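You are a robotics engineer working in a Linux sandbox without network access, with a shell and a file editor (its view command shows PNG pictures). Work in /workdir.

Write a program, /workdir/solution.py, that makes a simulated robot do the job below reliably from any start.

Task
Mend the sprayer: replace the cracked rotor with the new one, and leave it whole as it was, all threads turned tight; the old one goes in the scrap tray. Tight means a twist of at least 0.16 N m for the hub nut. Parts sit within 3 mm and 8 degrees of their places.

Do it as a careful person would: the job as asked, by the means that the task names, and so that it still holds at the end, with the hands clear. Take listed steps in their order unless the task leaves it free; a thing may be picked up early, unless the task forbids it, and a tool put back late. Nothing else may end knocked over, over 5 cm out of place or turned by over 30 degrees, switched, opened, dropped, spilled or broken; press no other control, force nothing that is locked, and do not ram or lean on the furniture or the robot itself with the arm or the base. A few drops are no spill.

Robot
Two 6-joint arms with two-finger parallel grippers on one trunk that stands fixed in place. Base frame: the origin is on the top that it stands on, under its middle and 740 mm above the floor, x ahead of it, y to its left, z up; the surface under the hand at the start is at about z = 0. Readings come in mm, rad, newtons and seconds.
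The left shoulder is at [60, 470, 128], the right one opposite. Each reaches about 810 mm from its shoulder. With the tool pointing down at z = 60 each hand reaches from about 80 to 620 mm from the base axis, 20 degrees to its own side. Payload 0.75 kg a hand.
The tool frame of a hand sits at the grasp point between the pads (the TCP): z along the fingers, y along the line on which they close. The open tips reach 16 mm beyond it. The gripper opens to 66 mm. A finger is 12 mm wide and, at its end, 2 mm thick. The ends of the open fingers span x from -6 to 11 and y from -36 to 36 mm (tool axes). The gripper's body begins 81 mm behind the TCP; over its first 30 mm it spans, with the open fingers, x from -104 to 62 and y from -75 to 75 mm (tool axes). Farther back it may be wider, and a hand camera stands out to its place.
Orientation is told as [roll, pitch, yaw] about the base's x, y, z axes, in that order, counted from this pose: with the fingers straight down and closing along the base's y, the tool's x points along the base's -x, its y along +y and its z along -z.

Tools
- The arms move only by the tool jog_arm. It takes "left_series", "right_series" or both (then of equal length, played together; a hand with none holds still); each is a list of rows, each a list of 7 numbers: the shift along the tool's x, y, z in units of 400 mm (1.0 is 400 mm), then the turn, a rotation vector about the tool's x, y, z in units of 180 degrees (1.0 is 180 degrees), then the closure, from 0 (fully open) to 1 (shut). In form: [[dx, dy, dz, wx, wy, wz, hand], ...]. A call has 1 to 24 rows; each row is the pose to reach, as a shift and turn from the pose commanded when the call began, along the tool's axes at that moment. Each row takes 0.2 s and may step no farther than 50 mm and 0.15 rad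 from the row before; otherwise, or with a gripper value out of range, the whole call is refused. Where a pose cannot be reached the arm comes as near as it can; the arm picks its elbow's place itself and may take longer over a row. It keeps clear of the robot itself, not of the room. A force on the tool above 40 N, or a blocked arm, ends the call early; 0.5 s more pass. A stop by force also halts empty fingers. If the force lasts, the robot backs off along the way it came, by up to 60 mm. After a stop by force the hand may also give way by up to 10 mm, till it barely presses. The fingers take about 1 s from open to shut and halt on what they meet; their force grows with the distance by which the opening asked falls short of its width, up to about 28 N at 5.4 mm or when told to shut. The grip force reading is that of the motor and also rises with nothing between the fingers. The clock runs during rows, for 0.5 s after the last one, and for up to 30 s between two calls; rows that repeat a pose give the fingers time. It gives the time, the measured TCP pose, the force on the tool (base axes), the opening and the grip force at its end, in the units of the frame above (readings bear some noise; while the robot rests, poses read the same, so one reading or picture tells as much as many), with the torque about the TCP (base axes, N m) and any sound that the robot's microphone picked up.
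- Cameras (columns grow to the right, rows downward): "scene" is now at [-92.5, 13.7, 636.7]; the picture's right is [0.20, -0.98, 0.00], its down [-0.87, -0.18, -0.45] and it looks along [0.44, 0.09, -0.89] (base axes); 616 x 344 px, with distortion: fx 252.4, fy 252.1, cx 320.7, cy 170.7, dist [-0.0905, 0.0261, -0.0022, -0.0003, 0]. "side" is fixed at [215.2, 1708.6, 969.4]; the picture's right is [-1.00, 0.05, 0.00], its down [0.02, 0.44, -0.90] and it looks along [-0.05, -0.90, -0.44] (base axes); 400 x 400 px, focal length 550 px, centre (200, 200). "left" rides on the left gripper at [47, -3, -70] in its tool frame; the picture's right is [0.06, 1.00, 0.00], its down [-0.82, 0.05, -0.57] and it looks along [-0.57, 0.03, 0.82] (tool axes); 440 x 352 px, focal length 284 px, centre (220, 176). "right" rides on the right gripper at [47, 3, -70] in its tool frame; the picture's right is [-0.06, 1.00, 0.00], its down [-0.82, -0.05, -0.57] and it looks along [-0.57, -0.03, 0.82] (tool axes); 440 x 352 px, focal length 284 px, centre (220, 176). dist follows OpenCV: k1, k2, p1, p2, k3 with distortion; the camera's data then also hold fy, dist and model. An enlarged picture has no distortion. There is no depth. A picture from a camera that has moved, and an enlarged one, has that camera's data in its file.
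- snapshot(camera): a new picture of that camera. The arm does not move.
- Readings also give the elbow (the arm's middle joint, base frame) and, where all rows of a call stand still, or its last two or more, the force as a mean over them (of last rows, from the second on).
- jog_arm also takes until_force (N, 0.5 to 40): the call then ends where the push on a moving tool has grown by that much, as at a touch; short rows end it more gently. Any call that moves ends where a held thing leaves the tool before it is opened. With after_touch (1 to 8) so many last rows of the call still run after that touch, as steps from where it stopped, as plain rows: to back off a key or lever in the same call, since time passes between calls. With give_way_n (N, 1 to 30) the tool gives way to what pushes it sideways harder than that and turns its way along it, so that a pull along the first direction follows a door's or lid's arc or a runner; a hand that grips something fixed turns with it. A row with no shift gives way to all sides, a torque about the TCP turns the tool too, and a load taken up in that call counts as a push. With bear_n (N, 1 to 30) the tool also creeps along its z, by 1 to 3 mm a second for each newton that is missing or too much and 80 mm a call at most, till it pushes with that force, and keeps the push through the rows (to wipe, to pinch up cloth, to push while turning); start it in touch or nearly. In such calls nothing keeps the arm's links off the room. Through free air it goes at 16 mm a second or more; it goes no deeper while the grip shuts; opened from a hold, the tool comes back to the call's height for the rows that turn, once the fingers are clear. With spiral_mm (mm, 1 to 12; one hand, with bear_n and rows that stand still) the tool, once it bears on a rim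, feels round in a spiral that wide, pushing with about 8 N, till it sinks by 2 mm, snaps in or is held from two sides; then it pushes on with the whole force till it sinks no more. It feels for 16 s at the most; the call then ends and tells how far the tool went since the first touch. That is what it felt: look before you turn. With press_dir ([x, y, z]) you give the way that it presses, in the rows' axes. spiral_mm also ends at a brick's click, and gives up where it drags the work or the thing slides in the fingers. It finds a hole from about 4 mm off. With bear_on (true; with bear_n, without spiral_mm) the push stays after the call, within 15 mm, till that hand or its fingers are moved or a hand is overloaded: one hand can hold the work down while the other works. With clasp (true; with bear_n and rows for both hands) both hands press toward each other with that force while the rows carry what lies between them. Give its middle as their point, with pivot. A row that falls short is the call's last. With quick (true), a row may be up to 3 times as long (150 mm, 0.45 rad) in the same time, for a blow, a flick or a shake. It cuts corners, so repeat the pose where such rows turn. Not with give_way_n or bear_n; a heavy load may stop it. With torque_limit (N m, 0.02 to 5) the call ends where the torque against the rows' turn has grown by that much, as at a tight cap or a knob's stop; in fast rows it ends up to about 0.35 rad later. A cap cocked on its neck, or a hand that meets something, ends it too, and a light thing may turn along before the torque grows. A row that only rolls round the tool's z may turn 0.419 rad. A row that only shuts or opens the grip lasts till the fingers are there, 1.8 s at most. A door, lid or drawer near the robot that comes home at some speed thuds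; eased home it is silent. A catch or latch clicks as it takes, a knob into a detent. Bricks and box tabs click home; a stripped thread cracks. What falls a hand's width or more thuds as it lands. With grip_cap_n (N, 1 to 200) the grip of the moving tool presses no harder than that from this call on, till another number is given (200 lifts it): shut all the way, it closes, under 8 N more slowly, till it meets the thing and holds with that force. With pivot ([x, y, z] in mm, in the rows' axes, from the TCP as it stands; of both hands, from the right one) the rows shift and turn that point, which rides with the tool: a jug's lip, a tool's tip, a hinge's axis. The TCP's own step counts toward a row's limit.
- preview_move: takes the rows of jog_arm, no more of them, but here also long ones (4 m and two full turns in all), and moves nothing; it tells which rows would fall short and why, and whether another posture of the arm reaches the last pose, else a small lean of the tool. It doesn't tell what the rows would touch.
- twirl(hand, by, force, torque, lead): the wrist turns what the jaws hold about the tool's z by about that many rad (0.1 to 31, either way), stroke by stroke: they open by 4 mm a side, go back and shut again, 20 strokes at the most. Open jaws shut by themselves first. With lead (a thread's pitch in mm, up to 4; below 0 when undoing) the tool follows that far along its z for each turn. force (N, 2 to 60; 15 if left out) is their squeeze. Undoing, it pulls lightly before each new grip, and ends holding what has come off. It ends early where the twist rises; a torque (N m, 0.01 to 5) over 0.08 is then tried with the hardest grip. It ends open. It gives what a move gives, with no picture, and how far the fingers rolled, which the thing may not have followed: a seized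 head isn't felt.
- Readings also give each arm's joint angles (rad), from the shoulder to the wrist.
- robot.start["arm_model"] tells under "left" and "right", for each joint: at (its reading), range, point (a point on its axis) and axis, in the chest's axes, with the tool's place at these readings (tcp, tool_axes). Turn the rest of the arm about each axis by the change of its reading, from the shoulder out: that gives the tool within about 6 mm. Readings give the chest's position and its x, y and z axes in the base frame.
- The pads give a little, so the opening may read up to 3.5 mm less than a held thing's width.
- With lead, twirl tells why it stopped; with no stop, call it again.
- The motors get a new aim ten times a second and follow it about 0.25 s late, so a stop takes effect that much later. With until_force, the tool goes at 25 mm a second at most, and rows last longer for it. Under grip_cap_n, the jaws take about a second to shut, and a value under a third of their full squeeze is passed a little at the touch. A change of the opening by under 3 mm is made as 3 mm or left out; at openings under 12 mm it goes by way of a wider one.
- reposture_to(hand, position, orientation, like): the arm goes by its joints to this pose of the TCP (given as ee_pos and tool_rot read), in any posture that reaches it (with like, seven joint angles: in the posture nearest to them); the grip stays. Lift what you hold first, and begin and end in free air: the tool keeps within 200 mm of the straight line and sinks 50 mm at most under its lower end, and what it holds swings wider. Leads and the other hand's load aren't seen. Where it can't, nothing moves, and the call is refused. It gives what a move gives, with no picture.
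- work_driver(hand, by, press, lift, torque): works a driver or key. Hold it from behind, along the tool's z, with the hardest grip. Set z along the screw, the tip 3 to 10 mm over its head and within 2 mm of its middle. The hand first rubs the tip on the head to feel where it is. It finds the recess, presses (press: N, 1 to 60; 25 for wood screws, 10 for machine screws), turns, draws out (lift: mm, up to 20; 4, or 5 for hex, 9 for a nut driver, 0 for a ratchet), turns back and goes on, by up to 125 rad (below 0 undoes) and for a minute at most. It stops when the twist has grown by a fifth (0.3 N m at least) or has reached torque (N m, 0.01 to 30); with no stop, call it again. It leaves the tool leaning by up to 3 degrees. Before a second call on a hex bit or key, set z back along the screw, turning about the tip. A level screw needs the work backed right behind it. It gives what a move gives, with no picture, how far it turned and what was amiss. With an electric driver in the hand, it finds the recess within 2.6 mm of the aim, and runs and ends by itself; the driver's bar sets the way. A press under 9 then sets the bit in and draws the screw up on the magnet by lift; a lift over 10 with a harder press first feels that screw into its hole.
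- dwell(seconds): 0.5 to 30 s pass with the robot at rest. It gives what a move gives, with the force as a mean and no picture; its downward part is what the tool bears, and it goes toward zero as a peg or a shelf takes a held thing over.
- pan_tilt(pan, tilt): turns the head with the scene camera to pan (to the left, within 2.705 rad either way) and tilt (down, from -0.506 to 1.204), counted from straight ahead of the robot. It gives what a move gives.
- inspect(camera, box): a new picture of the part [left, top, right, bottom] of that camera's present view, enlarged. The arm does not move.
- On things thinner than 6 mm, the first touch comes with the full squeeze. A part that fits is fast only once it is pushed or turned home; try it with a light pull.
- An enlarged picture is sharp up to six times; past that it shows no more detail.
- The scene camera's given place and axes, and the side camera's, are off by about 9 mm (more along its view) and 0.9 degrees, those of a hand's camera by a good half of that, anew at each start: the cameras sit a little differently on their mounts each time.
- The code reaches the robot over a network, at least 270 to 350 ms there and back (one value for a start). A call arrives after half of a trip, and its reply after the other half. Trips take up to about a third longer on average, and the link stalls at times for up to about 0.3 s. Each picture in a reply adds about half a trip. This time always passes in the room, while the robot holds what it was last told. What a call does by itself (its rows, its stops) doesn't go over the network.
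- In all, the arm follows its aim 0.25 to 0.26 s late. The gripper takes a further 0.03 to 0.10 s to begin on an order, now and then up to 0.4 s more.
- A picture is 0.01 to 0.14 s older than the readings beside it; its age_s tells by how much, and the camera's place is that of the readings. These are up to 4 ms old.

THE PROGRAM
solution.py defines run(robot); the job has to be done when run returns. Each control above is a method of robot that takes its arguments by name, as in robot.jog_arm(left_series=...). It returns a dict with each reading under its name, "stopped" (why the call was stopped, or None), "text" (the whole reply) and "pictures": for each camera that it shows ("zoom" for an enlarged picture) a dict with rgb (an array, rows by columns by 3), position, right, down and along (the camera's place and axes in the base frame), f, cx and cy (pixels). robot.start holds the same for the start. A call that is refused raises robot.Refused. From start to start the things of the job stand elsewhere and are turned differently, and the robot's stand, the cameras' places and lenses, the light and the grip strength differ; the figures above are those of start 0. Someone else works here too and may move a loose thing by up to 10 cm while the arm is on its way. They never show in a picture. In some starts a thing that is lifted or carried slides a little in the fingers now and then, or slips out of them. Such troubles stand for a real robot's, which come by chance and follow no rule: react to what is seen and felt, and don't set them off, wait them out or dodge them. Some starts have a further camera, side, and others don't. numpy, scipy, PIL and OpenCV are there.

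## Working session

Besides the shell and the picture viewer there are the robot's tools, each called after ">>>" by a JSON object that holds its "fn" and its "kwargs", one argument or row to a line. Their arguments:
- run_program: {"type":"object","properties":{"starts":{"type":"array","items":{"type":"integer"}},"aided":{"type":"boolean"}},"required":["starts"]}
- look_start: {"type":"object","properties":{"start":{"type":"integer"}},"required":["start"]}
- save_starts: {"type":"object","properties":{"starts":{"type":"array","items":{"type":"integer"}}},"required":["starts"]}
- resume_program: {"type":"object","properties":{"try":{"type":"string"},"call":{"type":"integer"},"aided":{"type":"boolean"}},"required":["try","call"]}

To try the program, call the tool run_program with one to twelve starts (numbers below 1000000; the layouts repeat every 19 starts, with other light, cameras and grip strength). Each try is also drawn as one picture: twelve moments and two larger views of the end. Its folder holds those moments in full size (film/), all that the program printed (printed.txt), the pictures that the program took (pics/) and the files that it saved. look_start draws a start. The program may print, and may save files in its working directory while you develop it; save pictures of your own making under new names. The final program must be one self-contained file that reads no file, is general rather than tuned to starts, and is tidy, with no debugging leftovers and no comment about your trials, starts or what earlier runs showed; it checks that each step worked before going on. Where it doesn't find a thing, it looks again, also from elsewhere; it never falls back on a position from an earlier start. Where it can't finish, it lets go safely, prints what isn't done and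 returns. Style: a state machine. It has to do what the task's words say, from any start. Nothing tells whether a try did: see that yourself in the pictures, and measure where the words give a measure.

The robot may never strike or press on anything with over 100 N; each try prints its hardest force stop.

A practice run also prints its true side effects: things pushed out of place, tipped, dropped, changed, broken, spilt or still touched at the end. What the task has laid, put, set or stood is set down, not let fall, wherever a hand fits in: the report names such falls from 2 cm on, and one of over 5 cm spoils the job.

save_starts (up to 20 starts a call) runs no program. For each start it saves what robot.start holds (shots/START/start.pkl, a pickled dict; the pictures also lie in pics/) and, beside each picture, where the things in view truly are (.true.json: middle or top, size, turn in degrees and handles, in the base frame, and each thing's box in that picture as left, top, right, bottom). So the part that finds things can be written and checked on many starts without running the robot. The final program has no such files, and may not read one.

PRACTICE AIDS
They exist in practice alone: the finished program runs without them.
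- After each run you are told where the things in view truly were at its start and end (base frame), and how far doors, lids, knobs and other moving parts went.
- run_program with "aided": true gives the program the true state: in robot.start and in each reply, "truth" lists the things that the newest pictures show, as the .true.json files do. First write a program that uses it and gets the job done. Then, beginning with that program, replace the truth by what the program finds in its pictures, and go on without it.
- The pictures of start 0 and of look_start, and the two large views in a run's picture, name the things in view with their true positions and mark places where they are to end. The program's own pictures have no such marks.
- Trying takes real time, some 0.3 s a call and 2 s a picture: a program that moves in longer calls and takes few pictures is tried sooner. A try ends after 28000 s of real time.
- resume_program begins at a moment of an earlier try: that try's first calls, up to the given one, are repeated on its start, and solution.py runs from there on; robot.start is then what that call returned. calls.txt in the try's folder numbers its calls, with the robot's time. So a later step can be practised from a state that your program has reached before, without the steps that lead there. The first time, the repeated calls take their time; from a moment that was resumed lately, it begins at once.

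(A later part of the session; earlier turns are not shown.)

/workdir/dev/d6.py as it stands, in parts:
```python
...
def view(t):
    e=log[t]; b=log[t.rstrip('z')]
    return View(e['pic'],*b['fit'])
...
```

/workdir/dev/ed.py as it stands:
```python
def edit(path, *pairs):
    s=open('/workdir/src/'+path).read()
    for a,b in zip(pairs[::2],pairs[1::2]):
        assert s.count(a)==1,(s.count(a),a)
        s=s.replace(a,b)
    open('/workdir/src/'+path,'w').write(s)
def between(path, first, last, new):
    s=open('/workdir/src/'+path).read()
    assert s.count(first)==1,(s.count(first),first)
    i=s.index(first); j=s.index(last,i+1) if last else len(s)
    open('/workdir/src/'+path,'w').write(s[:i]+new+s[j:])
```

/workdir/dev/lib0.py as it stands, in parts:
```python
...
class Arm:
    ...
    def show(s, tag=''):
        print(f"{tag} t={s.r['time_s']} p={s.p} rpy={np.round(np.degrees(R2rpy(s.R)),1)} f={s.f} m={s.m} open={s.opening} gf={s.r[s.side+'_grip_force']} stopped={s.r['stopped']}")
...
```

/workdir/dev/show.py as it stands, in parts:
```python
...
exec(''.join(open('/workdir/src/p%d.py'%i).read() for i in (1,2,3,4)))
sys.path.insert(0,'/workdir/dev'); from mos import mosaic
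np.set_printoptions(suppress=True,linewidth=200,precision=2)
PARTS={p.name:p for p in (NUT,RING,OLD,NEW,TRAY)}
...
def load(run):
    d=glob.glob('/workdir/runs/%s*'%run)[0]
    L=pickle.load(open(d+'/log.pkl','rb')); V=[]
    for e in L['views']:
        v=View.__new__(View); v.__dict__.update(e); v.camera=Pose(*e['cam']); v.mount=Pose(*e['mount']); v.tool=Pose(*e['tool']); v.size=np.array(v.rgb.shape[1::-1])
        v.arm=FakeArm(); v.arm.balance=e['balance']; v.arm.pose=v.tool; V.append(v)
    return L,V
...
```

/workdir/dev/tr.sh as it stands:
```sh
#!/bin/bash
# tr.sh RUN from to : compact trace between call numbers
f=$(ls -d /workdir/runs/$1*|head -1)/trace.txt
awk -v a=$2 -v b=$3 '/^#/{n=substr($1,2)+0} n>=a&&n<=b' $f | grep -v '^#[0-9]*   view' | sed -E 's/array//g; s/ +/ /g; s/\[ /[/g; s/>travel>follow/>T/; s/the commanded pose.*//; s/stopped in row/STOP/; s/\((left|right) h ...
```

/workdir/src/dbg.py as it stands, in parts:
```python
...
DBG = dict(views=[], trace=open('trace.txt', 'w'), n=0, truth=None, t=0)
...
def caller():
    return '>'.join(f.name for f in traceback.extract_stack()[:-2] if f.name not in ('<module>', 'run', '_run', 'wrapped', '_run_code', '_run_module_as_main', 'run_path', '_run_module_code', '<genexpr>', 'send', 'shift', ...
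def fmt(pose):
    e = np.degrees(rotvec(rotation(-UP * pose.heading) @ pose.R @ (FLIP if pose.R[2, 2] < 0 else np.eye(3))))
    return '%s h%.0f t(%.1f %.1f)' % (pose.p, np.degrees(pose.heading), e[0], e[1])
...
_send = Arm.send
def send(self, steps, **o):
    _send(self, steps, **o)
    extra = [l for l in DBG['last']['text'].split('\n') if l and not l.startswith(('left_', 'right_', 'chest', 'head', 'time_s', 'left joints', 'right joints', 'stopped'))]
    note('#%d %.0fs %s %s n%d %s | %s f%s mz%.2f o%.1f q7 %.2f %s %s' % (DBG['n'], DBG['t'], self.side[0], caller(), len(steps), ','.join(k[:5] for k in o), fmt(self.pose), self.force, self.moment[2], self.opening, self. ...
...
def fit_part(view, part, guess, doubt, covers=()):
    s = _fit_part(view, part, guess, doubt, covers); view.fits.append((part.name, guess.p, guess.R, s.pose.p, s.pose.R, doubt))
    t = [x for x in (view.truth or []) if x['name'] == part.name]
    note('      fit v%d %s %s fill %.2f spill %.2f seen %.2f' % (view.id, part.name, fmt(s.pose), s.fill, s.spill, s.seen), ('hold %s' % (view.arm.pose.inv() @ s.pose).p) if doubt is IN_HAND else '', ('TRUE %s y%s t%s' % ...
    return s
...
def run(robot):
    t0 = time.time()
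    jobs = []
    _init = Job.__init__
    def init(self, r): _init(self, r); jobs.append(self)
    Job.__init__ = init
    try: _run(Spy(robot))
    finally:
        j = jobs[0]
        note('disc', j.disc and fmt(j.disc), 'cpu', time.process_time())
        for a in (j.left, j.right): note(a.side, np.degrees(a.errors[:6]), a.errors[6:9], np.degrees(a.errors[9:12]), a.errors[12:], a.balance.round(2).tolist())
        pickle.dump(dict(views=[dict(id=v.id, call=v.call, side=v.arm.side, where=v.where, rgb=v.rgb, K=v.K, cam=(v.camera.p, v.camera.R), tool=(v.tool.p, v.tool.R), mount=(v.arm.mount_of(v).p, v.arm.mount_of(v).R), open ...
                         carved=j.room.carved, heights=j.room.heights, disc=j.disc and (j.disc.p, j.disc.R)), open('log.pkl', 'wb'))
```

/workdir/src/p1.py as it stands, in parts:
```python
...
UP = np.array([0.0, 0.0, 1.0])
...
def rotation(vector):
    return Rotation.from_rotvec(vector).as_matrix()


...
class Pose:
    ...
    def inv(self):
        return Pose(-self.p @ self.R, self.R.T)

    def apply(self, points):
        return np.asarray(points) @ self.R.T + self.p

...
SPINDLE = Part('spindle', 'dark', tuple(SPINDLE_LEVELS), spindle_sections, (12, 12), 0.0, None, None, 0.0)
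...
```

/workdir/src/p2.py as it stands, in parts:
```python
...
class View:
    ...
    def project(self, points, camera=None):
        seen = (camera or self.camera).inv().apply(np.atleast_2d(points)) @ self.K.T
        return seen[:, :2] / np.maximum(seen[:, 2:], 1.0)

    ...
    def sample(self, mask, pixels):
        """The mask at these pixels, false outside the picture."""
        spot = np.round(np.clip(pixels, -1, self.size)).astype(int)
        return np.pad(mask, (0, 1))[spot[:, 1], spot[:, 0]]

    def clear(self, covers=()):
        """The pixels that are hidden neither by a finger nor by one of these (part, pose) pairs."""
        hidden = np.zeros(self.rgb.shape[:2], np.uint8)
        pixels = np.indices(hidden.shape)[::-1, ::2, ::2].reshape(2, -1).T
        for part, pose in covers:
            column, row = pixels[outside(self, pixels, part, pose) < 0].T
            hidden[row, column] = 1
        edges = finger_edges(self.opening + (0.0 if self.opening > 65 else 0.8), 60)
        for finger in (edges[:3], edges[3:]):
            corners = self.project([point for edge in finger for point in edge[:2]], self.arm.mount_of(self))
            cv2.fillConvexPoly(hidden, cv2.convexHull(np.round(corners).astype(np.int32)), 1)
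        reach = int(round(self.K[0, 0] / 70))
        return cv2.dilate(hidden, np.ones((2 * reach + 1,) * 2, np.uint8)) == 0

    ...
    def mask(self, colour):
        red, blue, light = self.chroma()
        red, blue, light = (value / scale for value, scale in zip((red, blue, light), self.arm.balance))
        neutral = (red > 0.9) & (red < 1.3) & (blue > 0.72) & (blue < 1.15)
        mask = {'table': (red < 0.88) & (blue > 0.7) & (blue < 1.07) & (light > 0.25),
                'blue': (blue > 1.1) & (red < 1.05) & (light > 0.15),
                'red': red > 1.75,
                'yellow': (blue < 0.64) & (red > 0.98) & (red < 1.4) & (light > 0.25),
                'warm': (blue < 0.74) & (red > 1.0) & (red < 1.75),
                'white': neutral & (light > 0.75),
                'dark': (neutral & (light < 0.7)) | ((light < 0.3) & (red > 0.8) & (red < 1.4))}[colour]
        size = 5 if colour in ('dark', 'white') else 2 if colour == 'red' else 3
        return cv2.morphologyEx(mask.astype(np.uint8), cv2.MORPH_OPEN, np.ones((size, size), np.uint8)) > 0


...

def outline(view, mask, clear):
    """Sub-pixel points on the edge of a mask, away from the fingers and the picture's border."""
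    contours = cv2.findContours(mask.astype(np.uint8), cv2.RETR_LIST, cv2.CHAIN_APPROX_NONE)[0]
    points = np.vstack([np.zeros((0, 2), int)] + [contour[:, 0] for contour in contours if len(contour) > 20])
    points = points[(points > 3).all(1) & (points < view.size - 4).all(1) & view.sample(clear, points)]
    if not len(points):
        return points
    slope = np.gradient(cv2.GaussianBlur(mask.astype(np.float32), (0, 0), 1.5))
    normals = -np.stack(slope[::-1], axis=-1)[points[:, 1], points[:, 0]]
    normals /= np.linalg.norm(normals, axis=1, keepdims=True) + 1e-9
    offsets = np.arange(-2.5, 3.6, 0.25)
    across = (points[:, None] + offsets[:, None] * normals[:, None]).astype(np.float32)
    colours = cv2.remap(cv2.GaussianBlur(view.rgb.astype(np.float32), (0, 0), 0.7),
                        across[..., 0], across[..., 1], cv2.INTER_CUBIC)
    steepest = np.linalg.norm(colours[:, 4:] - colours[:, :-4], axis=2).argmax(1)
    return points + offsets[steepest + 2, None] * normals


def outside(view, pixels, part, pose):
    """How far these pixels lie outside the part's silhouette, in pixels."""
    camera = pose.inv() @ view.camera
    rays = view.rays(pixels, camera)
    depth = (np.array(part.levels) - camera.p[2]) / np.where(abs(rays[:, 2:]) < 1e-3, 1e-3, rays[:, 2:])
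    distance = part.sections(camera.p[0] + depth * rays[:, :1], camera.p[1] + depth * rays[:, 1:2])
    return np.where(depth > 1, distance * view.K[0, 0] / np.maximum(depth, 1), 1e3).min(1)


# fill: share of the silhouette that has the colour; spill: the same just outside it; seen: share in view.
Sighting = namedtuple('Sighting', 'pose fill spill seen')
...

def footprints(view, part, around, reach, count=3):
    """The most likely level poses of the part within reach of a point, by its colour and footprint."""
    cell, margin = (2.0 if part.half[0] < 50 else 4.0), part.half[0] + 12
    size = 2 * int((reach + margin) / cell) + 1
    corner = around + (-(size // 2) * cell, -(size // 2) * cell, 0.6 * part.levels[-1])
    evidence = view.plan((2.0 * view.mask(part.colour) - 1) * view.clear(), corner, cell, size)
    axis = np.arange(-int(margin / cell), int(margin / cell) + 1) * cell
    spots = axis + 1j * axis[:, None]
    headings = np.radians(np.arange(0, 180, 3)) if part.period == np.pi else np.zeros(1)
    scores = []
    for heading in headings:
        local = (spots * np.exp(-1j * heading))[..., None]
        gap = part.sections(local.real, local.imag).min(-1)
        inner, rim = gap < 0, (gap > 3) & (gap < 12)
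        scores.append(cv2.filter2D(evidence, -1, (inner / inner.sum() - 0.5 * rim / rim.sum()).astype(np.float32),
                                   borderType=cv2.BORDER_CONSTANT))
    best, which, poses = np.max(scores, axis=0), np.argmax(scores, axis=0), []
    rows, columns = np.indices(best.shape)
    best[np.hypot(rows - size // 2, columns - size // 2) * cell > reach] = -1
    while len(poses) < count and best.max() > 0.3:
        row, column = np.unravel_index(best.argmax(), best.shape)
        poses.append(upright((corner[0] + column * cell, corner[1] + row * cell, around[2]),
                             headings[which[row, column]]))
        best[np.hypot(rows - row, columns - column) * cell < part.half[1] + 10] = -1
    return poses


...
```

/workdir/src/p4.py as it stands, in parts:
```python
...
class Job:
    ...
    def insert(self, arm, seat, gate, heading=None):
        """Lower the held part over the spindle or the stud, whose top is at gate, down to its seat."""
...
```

View /workdir/v/a.png

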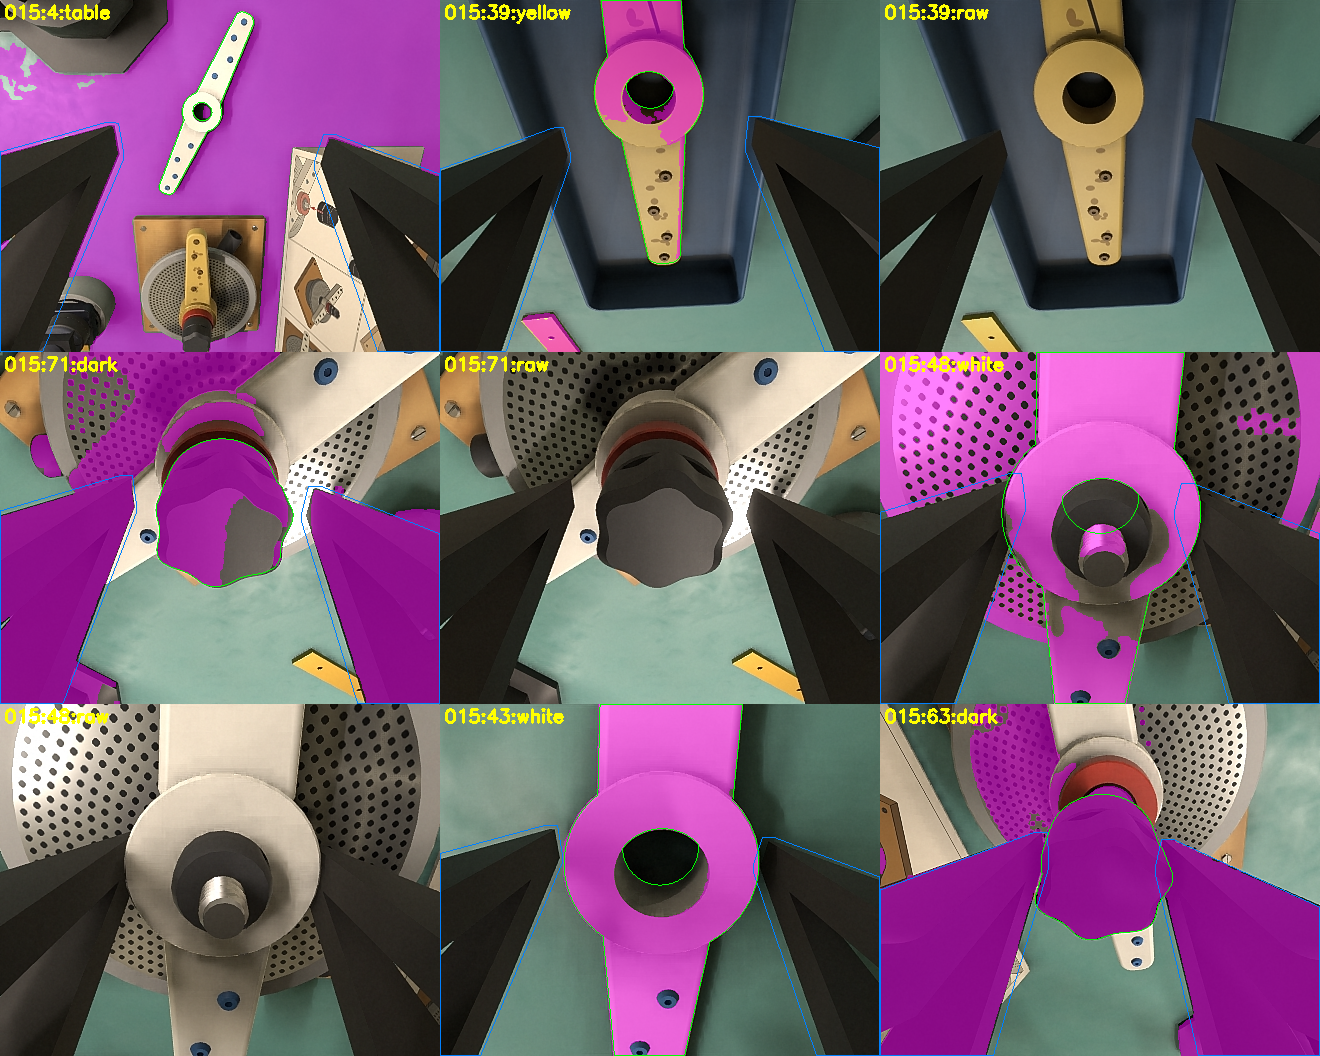

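```bash
cd /workdir; dev/tr.sh 015 139 147 150; dev/tr.sh 015 36 64 150 | cut -c1-140; sed -n 142,146p runs/015_start0/calls.txt
```

```text
#139 254s r scrap_old_rotor>find>T n5 | [187. -276.1 243. ] h90 t(-0.1 23.0) f[-0.2 0.2 2.4] mz-0.01 o66.1 q7 -0.52 
 fit v32 scrap tray [193.1 -267.5 -6.1] h169 t(0.1 -0.1) fill 1.00 spill 0.04 seen 0.76 TRUE [185.0, -268.0, 18.0] y-11.0 t0
#141 256s r scrap_old_rotor>release>grip n2 | [186.8 -276.1 242.5] h90 t(-0.0 23.1) f[0.5 -0.8 1.4] mz0.00 o66.1 q7 -0.52
#142 260s r scrap_old_rotor>approach>T n14 | [207.7 54.4 148.9] h90 t(-0.3 0.7) f[-2.6 -7.9 -2.7] mz0.01 o66.1 q7 -0.32
 disc v33 (([0.2, 0.6, -0. ]), ([-0.1, 0. , -0. ]))
 fit v33 cracked rotor [203.2 51.3 75.1] h-90 t(0.1 0.1) fill 0.97 spill 0.00 seen 0.51 TRUE [198.0, 50.0, 86.0] y-90.0 t0
#144 262s r scrap_old_rotor>approach>toward n5 until | [201.5 56.4 107.6] h90 t(0.4 1.7) f[3.3 9.2 1.7] mz-0.01 o66.1 q7 -0.32
#145 264s r scrap_old_rotor>settle>toward n2 | [200.4 56.2 119.1] h90 t(0.3 0.3) f[2.8 9.2 1.4] mz0.00 o66.1 q7 -0.32
#146 265s r scrap_old_rotor>settle>toward n1 | [202.2 54.5 120.7] h90 t(0.3 0.2) f[2.7 8.9 0.6] mz-0.06 o66.1 q7 -0.33
 disc v34 (([-0.1, 0.1, -0.1]), ([-0., -0., -0.]))
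 fit v34 cracked rotor [203.1 51.3 75. ] h-90 t(0.1 0.2) fill 0.97 spill 0.00 seen 0.52 TRUE [198.0, 50.0, 86.0] y-90.0 t0
 disc v14 (([-0.4, -0.4, -0. ]), ([0. , -0.1, -0. ]))
 fit v0 scrap tray [189.6 -269.8 -1.5] h169 t(0.1 0.0) fill 0.98 spill 0.00 seen 0.88 TRUE [185.0, -268.0, 18.0] y-11.0 t0
 fit v3 new rotor [354.6 140.9 0. ] h91 t(0.0 -0.0) fill 0.90 spill 0.39 seen 1.00 TRUE [204.0, 319.0, 11.0] y64.0 t0
 fit v3 new rotor [355.5 97.3 0.6] h92 t(-0.0 0.1) fill 0.85 spill 0.43 seen 1.00 TRUE [204.0, 319.0, 11.0] y64.0 t0
 fit v3 new rotor [355.3 177.4 0.1] h90 t(-0.0 0.0) fill 0.80 spill 0.31 seen 1.00 TRUE [204.0, 319.0, 11.0] y64.0 t0
 fit v4 new rotor [209.1 320.5 -0.3] h65 t(0.0 -0.1) fill 0.97 spill 0.00 seen 1.00 TRUE [204.0, 319.0, 11.0] y64.0 t0
 fit v14 cracked rotor [203.5 51.7 75.3] h-90 t(-0.0 0.1) fill 0.99 spill 0.00 seen 0.29 TRUE [198.0, 50.0, 86.0] y-90.0 t0
 disc v15 (([-0.3, -0.3, -0. ]), ([0., -0., -0.]))
 fit v15 hub nut [203.4 51.4 109.2] h-90 t(0.1 0.0) fill 0.95 spill 0.21 seen 1.00 TRUE [198.0, 50.0, 123.0] y-90.0 t0
#38 64s l unscrew_nut>grip_nut>roll n6 | [202.2 50.8 177.6] h138 t(-0.2 -0.1) f[0.6 -1. 0. ] mz-0.03 o66.1 q7 -2.60 
#39 67s l unscrew_nut>grip_nut>toward n7 until | [202.5 50.1 149.3] h137 t(0.2 0.7) f[0.8 -0.6 0.8] mz-0.01 o66.1 q7 -2.60 
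#40 68s l unscrew_nut>settle>toward n2 | [202.7 49.3 136.7] h137 t(0.3 0.8) f[0.1 -1.1 1.5] mz0.03 o66.1 q7 -2.60
#41 69s l unscrew_nut>settle>toward n1 | [203.4 50.8 133.6] h137 t(0.2 0.1) f[-0.3 -0.9 0.6] mz0.01 o66.1 q7 -2.61
#42 71s l unscrew_nut>close_on>grip n2 | [203.2 51.1 132.5] h137 t(0.2 -0.0) f[0.7 -2. 5.7] mz0.03 o37.4 q7 -2.61
#43 76s l unscrew_nut>roll n17 bear_,press | [203.3 51. 133.9] h75 t(0.4 -0.4) f[1.4 -4.4 -10.9] mz-0.02 o37.4 q7 2.59 
#44 77s l unscrew_nut>release>grip n2 | [203.2 53. 133.8] h75 t(0.6 -0.8) f[1.1 -0.7 -1.1] mz-0.06 o56.3 q7 2.59
 disc v16 (([0.6, 1.5, -0.4]), ([-0.3, 0.2, -0. ]))
 fit v16 hub nut [203.4 51.3 110.3] h88 t(-0.2 0.0) fill 0.99 spill 0.00 seen 1.00 TRUE [198.0, 50.0, 124.0] y-152.0 t0
#46 81s l unscrew_nut>grip_nut>roll n13 | [203.9 54.8 135. ] h138 t(-0.1 -1.1) f[-0.3 3.7 -1.2] mz0.02 o56.3 q7 -2.59 
#47 82s l unscrew_nut>settle>toward n1 | [203.7 52.9 135.3] h138 t(0.1 -0.5) f[-1. 2. -1.2] mz0.01 o56.3 q7 -2.59
#48 83s l unscrew_nut>settle>toward n1 | [204.5 51.1 135.4] h138 t(0.2 -0.0) f[0.8 -0.2 0. ] mz0.00 o56.3 q7 -2.59
#49 84s l unscrew_nut>close_on>grip n2 | [205. 51.1 135.4] h138 t(-0.1 0.1) f[0. -0.4 0.2] mz-0.01 o37.4 q7 -2.59
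#50 89s l unscrew_nut>roll n17 bear_,press | [203.5 50.8 136.8] h75 t(0.0 -0.0) f[-0.7 0.8 -0.4] mz0.00 o37.4 q7 2.60 
#51 90s l unscrew_nut>release>grip n2 | [203.7 50.7 136.9] h76 t(-0.1 -0.1) f[-0.4 -0.1 0.1] mz-0.01 o56.3 q7 2.61
 disc v17 (([0.3, 0.1, 0.2]), ([-0., -0., -0.]))
 fit v17 hub nut [203.4 51.3 111.5] h85 t(-0.1 0.1) fill 0.99 spill 0.00 seen 1.00 TRUE [198.0, 50.0, 125.0] y145.0 t0
#53 94s l unscrew_nut>grip_nut>roll n14 | [204.7 49.6 137. ] h138 t(0.1 0.3) f[0.6 -2.7 2. ] mz-0.01 o56.3 q7 -2.59 
#54 96s l unscrew_nut>settle>toward n1 | [204.6 49.9 136.9] h138 t(0.1 0.3) f[0.7 -2.1 0.6] mz-0.03 o56.3 q7 -2.59
#55 97s l unscrew_nut>settle>toward n1 | [204.1 51.1 135.3] h138 t(-0.1 0.1) f[1.4 -4.7 1.1] mz-0.01 o56.3 q7 -2.59
#56 98s l unscrew_nut>close_on>grip n2 | [204.6 52.1 135.5] h138 t(-0.1 -0.1) f[0.1 -1.3 1.7] mz0.02 o37.4 q7 -2.59
#57 102s l unscrew_nut>roll n17 bear_,press | [203.9 51.7 136.6] h75 t(0.3 -0.2) f[2. -1.5 -11.7] mz-0.03 o37.4 q7 2.60 
#58 104s l unscrew_nut>release>grip n2 | [204. 51.8 136.5] h75 t(0.3 -0.2) f[-0.8 1.7 -0.8] mz0.00 o56.3 q7 2.60
 disc v18 (([-0.1, 0.1, -0.2]), ([-0., 0., 0.]))
 fit v18 hub nut [203.4 51.3 112.7] h83 t(-0.2 0.1) fill 0.99 spill 0.00 seen 1.00 TRUE [198.0, 50.0, 127.0] y83.0 t0
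#60 108s l unscrew_nut>grip_nut>roll n13 | [202.7 51.9 138.7] h138 t(-0.2 -0.5) f[0.8 -2.6 -0.9] mz0.04 o56.3 q7 -2.59 
#61 110s l unscrew_nut>close_on>grip n2 | [203.3 52.9 138.9] h138 t(-0.4 -0.7) f[-0.3 -0.7 -0.2] mz0.05 o37.4 q7 -2.59
#62 114s l unscrew_nut>roll n17 bear_,press | [204.2 52.9 140.4] h75 t(0.5 -0.6) f[0.2 0.8 -1.9] mz-0.06 o37.4 q7 2.60 
#63 116s l unscrew_nut>release>grip n2 | [203.5 52.2 140.5] h76 t(0.4 -0.5) f[0.8 -2.8 1. ] mz-0.06 o56.3 q7 2.61
 disc v19 (([-0.1, -0. , 0.2]), ([0., 0., 0.]))
 fit v19 hub nut [203.4 51.2 114. ] h80 t(-0.2 0.0) fill 0.99 spill 0.01 seen 1.00 TRUE [198.0, 50.0, 128.0] y20.0 t0
142 259.8 s jog_arm
143 260.0 s snapshot
144 262.4 s jog_arm
145 263.6 s jog_arm
146 264.6 s jog_arm
```

```bash
cd /workdir; python3 - <<'EOF'
import sys; sys.path.insert(0,'/workdir/dev')
from ed import *
edit('p2.py',"""        mask = {'table': (red < 0.88) & (blue > 0.7) & (blue < 1.07) & (light > 0.25),""",
"""        mask = {'table': (red < np.where(light > 1.1, 0.95, 0.89)) & (blue > 0.7) & (blue < 1.1) & (light > 0.22),""",
"'yellow': (blue < 0.64) & (red > 0.98)","'yellow': (blue < 0.7) & (red > 0.98)",
"neutral & (light > 0.75)","neutral & (light > 0.6)",
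"(neutral & (light < 0.7))","(neutral & (light < 0.85))",
"neutral = (red > 0.9)","neutral = (red > np.where(light > 1.1, 0.95, 0.9))")
between('p2.py',"def outline(view","def outside(",'''def border(view, mask, clear):
    """The pixels on the edge of a mask, away from what is hidden, and the normals that point out of it."""
    contours = cv2.findContours(mask.astype(np.uint8), cv2.RETR_LIST, cv2.CHAIN_APPROX_NONE)[0]
    points = np.vstack([np.zeros((0, 2), int)] + [contour[:, 0] for contour in contours if len(contour) > 20])
    points = points[(points > 4).all(1) & (points < view.size - 5).all(1) & view.sample(clear, points)]
    slope = np.gradient(cv2.GaussianBlur(mask.astype(np.float32), (0, 0), 1.8))
    normals = -np.stack(slope[::-1], axis=-1)[points[:, 1], points[:, 0]]
    normals /= np.linalg.norm(normals, axis=1, keepdims=True) + 1e-9
    return points + 0.5 * normals, normals


def steepest(view, points, normals, reach):
    """The strongest change of colour along each normal, where there is one."""
    offsets = np.arange(-reach - 0.75, reach + 0.76, 0.25)
    across = (points[:, None] + offsets[:, None] * normals[:, None])[..., ::-1].transpose(2, 0, 1)
    smooth = np.sqrt(cv2.GaussianBlur(view.rgb.astype(np.float32), (0, 0), 0.7) + 20)
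    colours = np.stack([map_coordinates(smooth[..., k], across, order=1, mode='nearest') for k in range(3)], axis=-1)
    steps = np.linalg.norm(colours[:, 6:] - colours[:, :-6], axis=2)
    return (points + offsets[steps.argmax(1) + 3, None] * normals)[steps.max(1) > 0.5]


''')
between('p2.py',"# fill: share of the silhouette","def footprints(",'''def silhouette(view, part, pose):
    """The mask of the part at this pose."""
    box = view.project(pose.apply(list(itertools.product(*[(-h, h) for h in part.half], (0, part.levels[-1])))))
    low, high = (np.clip(corner, 0, view.size).astype(int) for corner in (box.min(0) - 6, box.max(0) + 6))
    mask = np.zeros(view.size[::-1], bool)
    if (high - low > 6).all():
        count = (high - low) // 3
        centres = [first + (np.arange(n) + 0.5) * (last - first) / n - 0.5 for first, last, n in zip(low, high, count)]
        gaps = outside(view, np.stack(np.meshgrid(*centres), axis=-1).reshape(-1, 2), part, pose)
        mask[low[1]:high[1], low[0]:high[0]] = cv2.resize(np.clip(gaps, -6, 6).reshape(count[::-1]), tuple(high - low)) < 0
    return mask


# Shares: of the outline that lies on an edge, of the silhouette that has the part's colour, of the same just
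# outside it, and of the part that is in view.
Sighting = namedtuple('Sighting', 'pose edged fill spill seen')


def fit_part(view, part, guess, doubt, covers=()):
    """Fit the part's silhouette to the picture; doubt holds the guess's errors along and about the part's axes."""
    mask, clear = view.mask(part.colour), view.clear(covers)
    middle, doubt = Pose(UP * part.levels[-1] / 2), np.array(doubt, float)
    per_mm = view.K[0, 0] / np.linalg.norm(guess.p - view.camera.p)

    def placed(change):
        return guess @ middle @ Pose(change[:3] * doubt[:3], rotation(change[3:] * doubt[3:])) @ middle.inv()

    def refine(change, pixels, slack):
        def misfit(trial):
            gaps = outside(view, pixels, part, placed(trial)) / slack
            return np.r_[gaps / np.sqrt(1 + gaps ** 2) * max(0.7, slack / 3), trial]

        pixels = pixels[abs(outside(view, pixels, part, placed(change))) < 2.5 * slack][::2]
        return least_squares(misfit, change, max_nfev=12, ftol=1e-4).x if len(pixels) > 10 else change

    def polish(change):
        for reach, slack in ((4, 2.0), (2.5, 1.0), (2, 0.8)):
            change = refine(change, steepest(view, *border(view, silhouette(view, part, placed(change)), clear), reach), slack)
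        pose = placed(change)
        shape = silhouette(view, part, pose)
        points, normals = border(view, shape, clear)
        edged = (abs(outside(view, steepest(view, points, normals, 3.5), part, pose)) < 1.2).sum() / max(len(points), 40)
        around = distance_transform_edt(~shape)
        body, rim = shape & clear, (around > 2) & (around < 7) & clear
        x, y = np.meshgrid(*[np.linspace(-h, h, 25) for h in part.half])
        top = np.c_[x.ravel(), y.ravel(), np.full(x.size, part.levels[-2])]
        top = top[part.sections(top[:, :1], top[:, 1:2]).min(1) < 0]
        return Sighting(pose, edged, mask[body].sum() / max(body.sum(), 1), mask[rim].sum() / max(rim.sum(), 1),
                        view.sample(clear, view.project(pose.apply(top))).mean())

    edge, change = border(view, mask, clear)[0], np.zeros(6)
    for slack in (max(6.0, 4 * per_mm), max(3.0, 1.5 * per_mm)):
        change = refine(change, edge, slack)
    sighting = polish(change)
    return sighting if sighting.edged > 0.85 else max(sighting, polish(np.zeros(6)), key=lambda each: each.edged)


''')
edit('p2.py',"""        pixels = np.indices(hidden.shape)[::-1, ::2, ::2].reshape(2, -1).T
        for part, pose in covers:
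            column, row = pixels[outside(self, pixels, part, pose) < 0].T
            hidden[row, column] = 1
""","""        for part, pose in covers:
            hidden[silhouette(self, part, pose)] = 1
""")
edit('dbg.py',"'      fit v%d %s %s fill","'      fit v%d %s %s edged %.2f fill","fmt(s.pose), s.fill","fmt(s.pose), s.edged, s.fill",
"    _send(self, steps, **o)\n","    q0 = self.joints\n    _send(self, steps, **o)\n    DBG.setdefault('moves', []).append(dict(side=self.side, q0=q0, q1=self.joints, step=steps[-1], o=o, stopped=self.stopped, f=self.force, m=self.moment, where=caller(), n=DBG['n'], part=self.part and self.part.name))\n",
"carved=j.room.carved,","moves=DBG.get('moves'), start={k: v for k, v in robot.start.items() if k != 'pictures'}, carved=j.room.carved,")
EOF
cat > dev/refit.py <<'EOF'
"""refit logged fits with the present code"""
import sys,time
args=sys.argv[1:]
exec(open('/workdir/dev/show.py').read().split("if __name__")[0])
L,V=load(args[0]); t=time.time(); n=0
for v in V:
    done=set()
    for name,gp,gR,p,R,doubt,*cov in v.fits:
        if name in done and v.id>6: continue
        done.add(name); part=PARTS[name]; covers=[(PARTS.get(a,SPINDLE),Pose(b,c)) for a,b,c in (cov[0] if cov else [])]
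        s=fit_part(v,part,Pose(gp,gR),doubt,covers); n+=1
        if len(args)>1 and s.edged>float(args[1]) and s.fill>0.8: continue
        print(v.id,name[:9],'H' if doubt[1]==1.5 else ' ',s.pose.p.round(1),(s.pose.p-p).round(1),'lean %.1f edged %.2f fill %.2f spill %.2f seen %.2f'%(np.degrees(s.pose.lean),*s[1:]))
print(n,(time.time()-t)/n)
EOF
python3 dev/refit.py 015 0.9
```

```text
3 new rotor   [353.5 140.9   0. ] [-1. -0. -0.] lean 0.0 edged 0.31 fill 0.88 spill 0.41 seen 1.00
3 new rotor   [353.7 112.3  -1.5] [-1.8 15.  -2.1] lean 0.1 edged 0.32 fill 0.86 spill 0.43 seen 1.00
3 new rotor   [355.1 177.5  -0.7] [-0.2  0.1 -0.8] lean 0.1 edged 0.27 fill 0.78 spill 0.33 seen 1.00
14 cracked r   [203.6  52.   75.7] [0.  0.2 0.3] lean 0.1 edged 0.64 fill 0.57 spill 0.00 seen 0.67
15 hub nut   [203.5  51.4 109.3] [0.1 0.  0.1] lean 0.1 edged 0.60 fill 0.97 spill 0.32 seen 1.00
16 hub nut   [203.5  51.3 110.2] [ 0.   0.  -0.1] lean 0.3 edged 0.87 fill 0.98 spill 0.05 seen 1.00
17 hub nut   [203.4  51.3 111.4] [ 0.   0.  -0.1] lean 0.2 edged 0.89 fill 0.98 spill 0.02 seen 1.00
18 hub nut   [203.4  51.3 112.7] [ 0.  -0.  -0.1] lean 0.3 edged 0.89 fill 0.98 spill 0.13 seen 1.00
19 hub nut   [203.4  51.3 113.9] [ 0.   0.  -0.1] lean 0.3 edged 0.90 fill 0.98 spill 0.13 seen 1.00
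20 hub nut   [203.4  51.3 115.1] [ 0.   0.  -0.1] lean 0.3 edged 0.89 fill 0.98 spill 0.14 seen 1.00
23 hub nut H [203.1  53.1 136.2] [-0.   0.1 -0.1] lean 2.8 edged 0.78 fill 0.99 spill 0.22 seen 0.89
26 thrust ri   [203.4  51.1  96.6] [ 0. -0.  0.] lean 0.4 edged 0.75 fill 0.88 spill 0.04 seen 1.00
27 thrust ri   [203.5  51.2  96.7] [0.1 0.  0.1] lean 0.4 edged 0.74 fill 0.88 spill 0.04 seen 1.00
28 thrust ri   [203.4  51.2  96.8] [0.1 0.1 0.2] lean 0.7 edged 0.69 fill 0.85 spill 0.06 seen 1.00
29 thrust ri H [202.7  51.8 137.1] [-0.  0. -0.] lean 0.3 edged 0.76 fill 0.94 spill 0.01 seen 0.91
30 thrust ri H [444.4 449.7  34.6] [-0.   0.1  0. ] lean 1.1 edged 0.90 fill 0.90 spill 0.00 seen 0.92
32 scrap tra   [ 193.3 -267.7   -6.3] [ 0.2 -0.1 -0.2] lean 0.2 edged 0.78 fill 1.00 spill 0.04 seen 0.78
33 cracked r   [203.2  51.4  75.5] [0.  0.  0.4] lean 0.2 edged 0.83 fill 0.92 spill 0.02 seen 0.67
34 cracked r   [203.1  51.4  75.2] [-0.1  0.1  0.2] lean 0.2 edged 0.75 fill 0.89 spill 0.01 seen 0.67
35 cracked r   [203.1  51.4  75. ] [-0.   0.1  0.1] lean 0.2 edged 0.73 fill 0.85 spill 0.01 seen 0.68
36 cracked r H [203.6  51.8 133.3] [ 0.   0.2 -0.3] lean 0.8 edged 0.75 fill 0.98 spill 0.00 seen 0.66
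37 cracked r H [ 193.9 -266.7   72.9] [ 0.  -0.1  0. ] lean 0.4 edged 0.90 fill 0.86 spill 0.00 seen 0.66
37 scrap tra   [ 181.6 -266.7   -2.1] [-5.1  1.1 -1.3] lean 0.8 edged 0.75 fill 0.40 spill 0.13 seen 0.60
45 new rotor H [204.1  47.3 142.6] [-0.1  0.1  0.1] lean 1.0 edged 0.79 fill 0.96 spill 0.22 seen 0.50
46 new rotor H [203.4  51.  132. ] [-0.   0.1  0. ] lean 0.1 edged 0.81 fill 0.95 spill 0.15 seen 0.49
47 new rotor H [203.4  51.  112.9] [ 0.1 -0.1 -0.1] lean 0.5 edged 0.83 fill 0.94 spill 0.20 seen 0.49
48 new rotor H [204.   50.4  75. ] [ 0.9 -1.4 -2. ] lean 0.4 edged 0.73 fill 0.85 spill 0.26 seen 0.48
49 new rotor   [203.9  50.5  75.4] [0.  0.1 0.3] lean 0.1 edged 0.85 fill 0.91 spill 0.20 seen 0.72
54 thrust ri H [208.1  55.3 138.5] [ 0.  0. -0.] lean 1.6 edged 0.85 fill 0.91 spill 0.01 seen 0.92
55 thrust ri H [203.2  52.2 129.4] [-0.  0. -0.] lean 0.1 edged 0.77 fill 0.91 spill 0.00 seen 0.91
56 thrust ri H [203.8  51.  112. ] [0.  0.1 0.1] lean 0.6 edged 0.80 fill 0.93 spill 0.04 seen 0.91
57 thrust ri H [203.3  52.   96.8] [ 0.   0.  -0.1] lean 0.6 edged 0.77 fill 0.80 spill 0.06 seen 0.91
58 thrust ri   [203.3  52.   96.7] [0.1 0.3 0.5] lean 0.5 edged 0.76 fill 0.83 spill 0.05 seen 1.00
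59 hub nut   [349.2 411.3   0.8] [0.  0.1 0.2] lean 0.1 edged 0.90 fill 0.95 spill 0.00 seen 1.00
63 hub nut H [206.   53.3 136.5] [ 0.1  0.1 -0.1] lean 0.9 edged 0.84 fill 0.99 spill 0.26 seen 0.91
64 hub nut H [203.3  52.3 129.2] [ 0. -0.  0.] lean 0.0 edged 0.84 fill 0.98 spill 0.05 seen 0.92
70 hub nut   [204.8  48.6 114.3] [-0.1 -0.2  0.3] lean 0.3 edged 0.86 fill 0.99 spill 0.00 seen 0.98
71 hub nut   [204.8  48.7 113. ] [-0.1 -0.2  0.3] lean 0.3 edged 0.86 fill 0.98 spill 0.00 seen 0.99
64 0.1704411879181862
```

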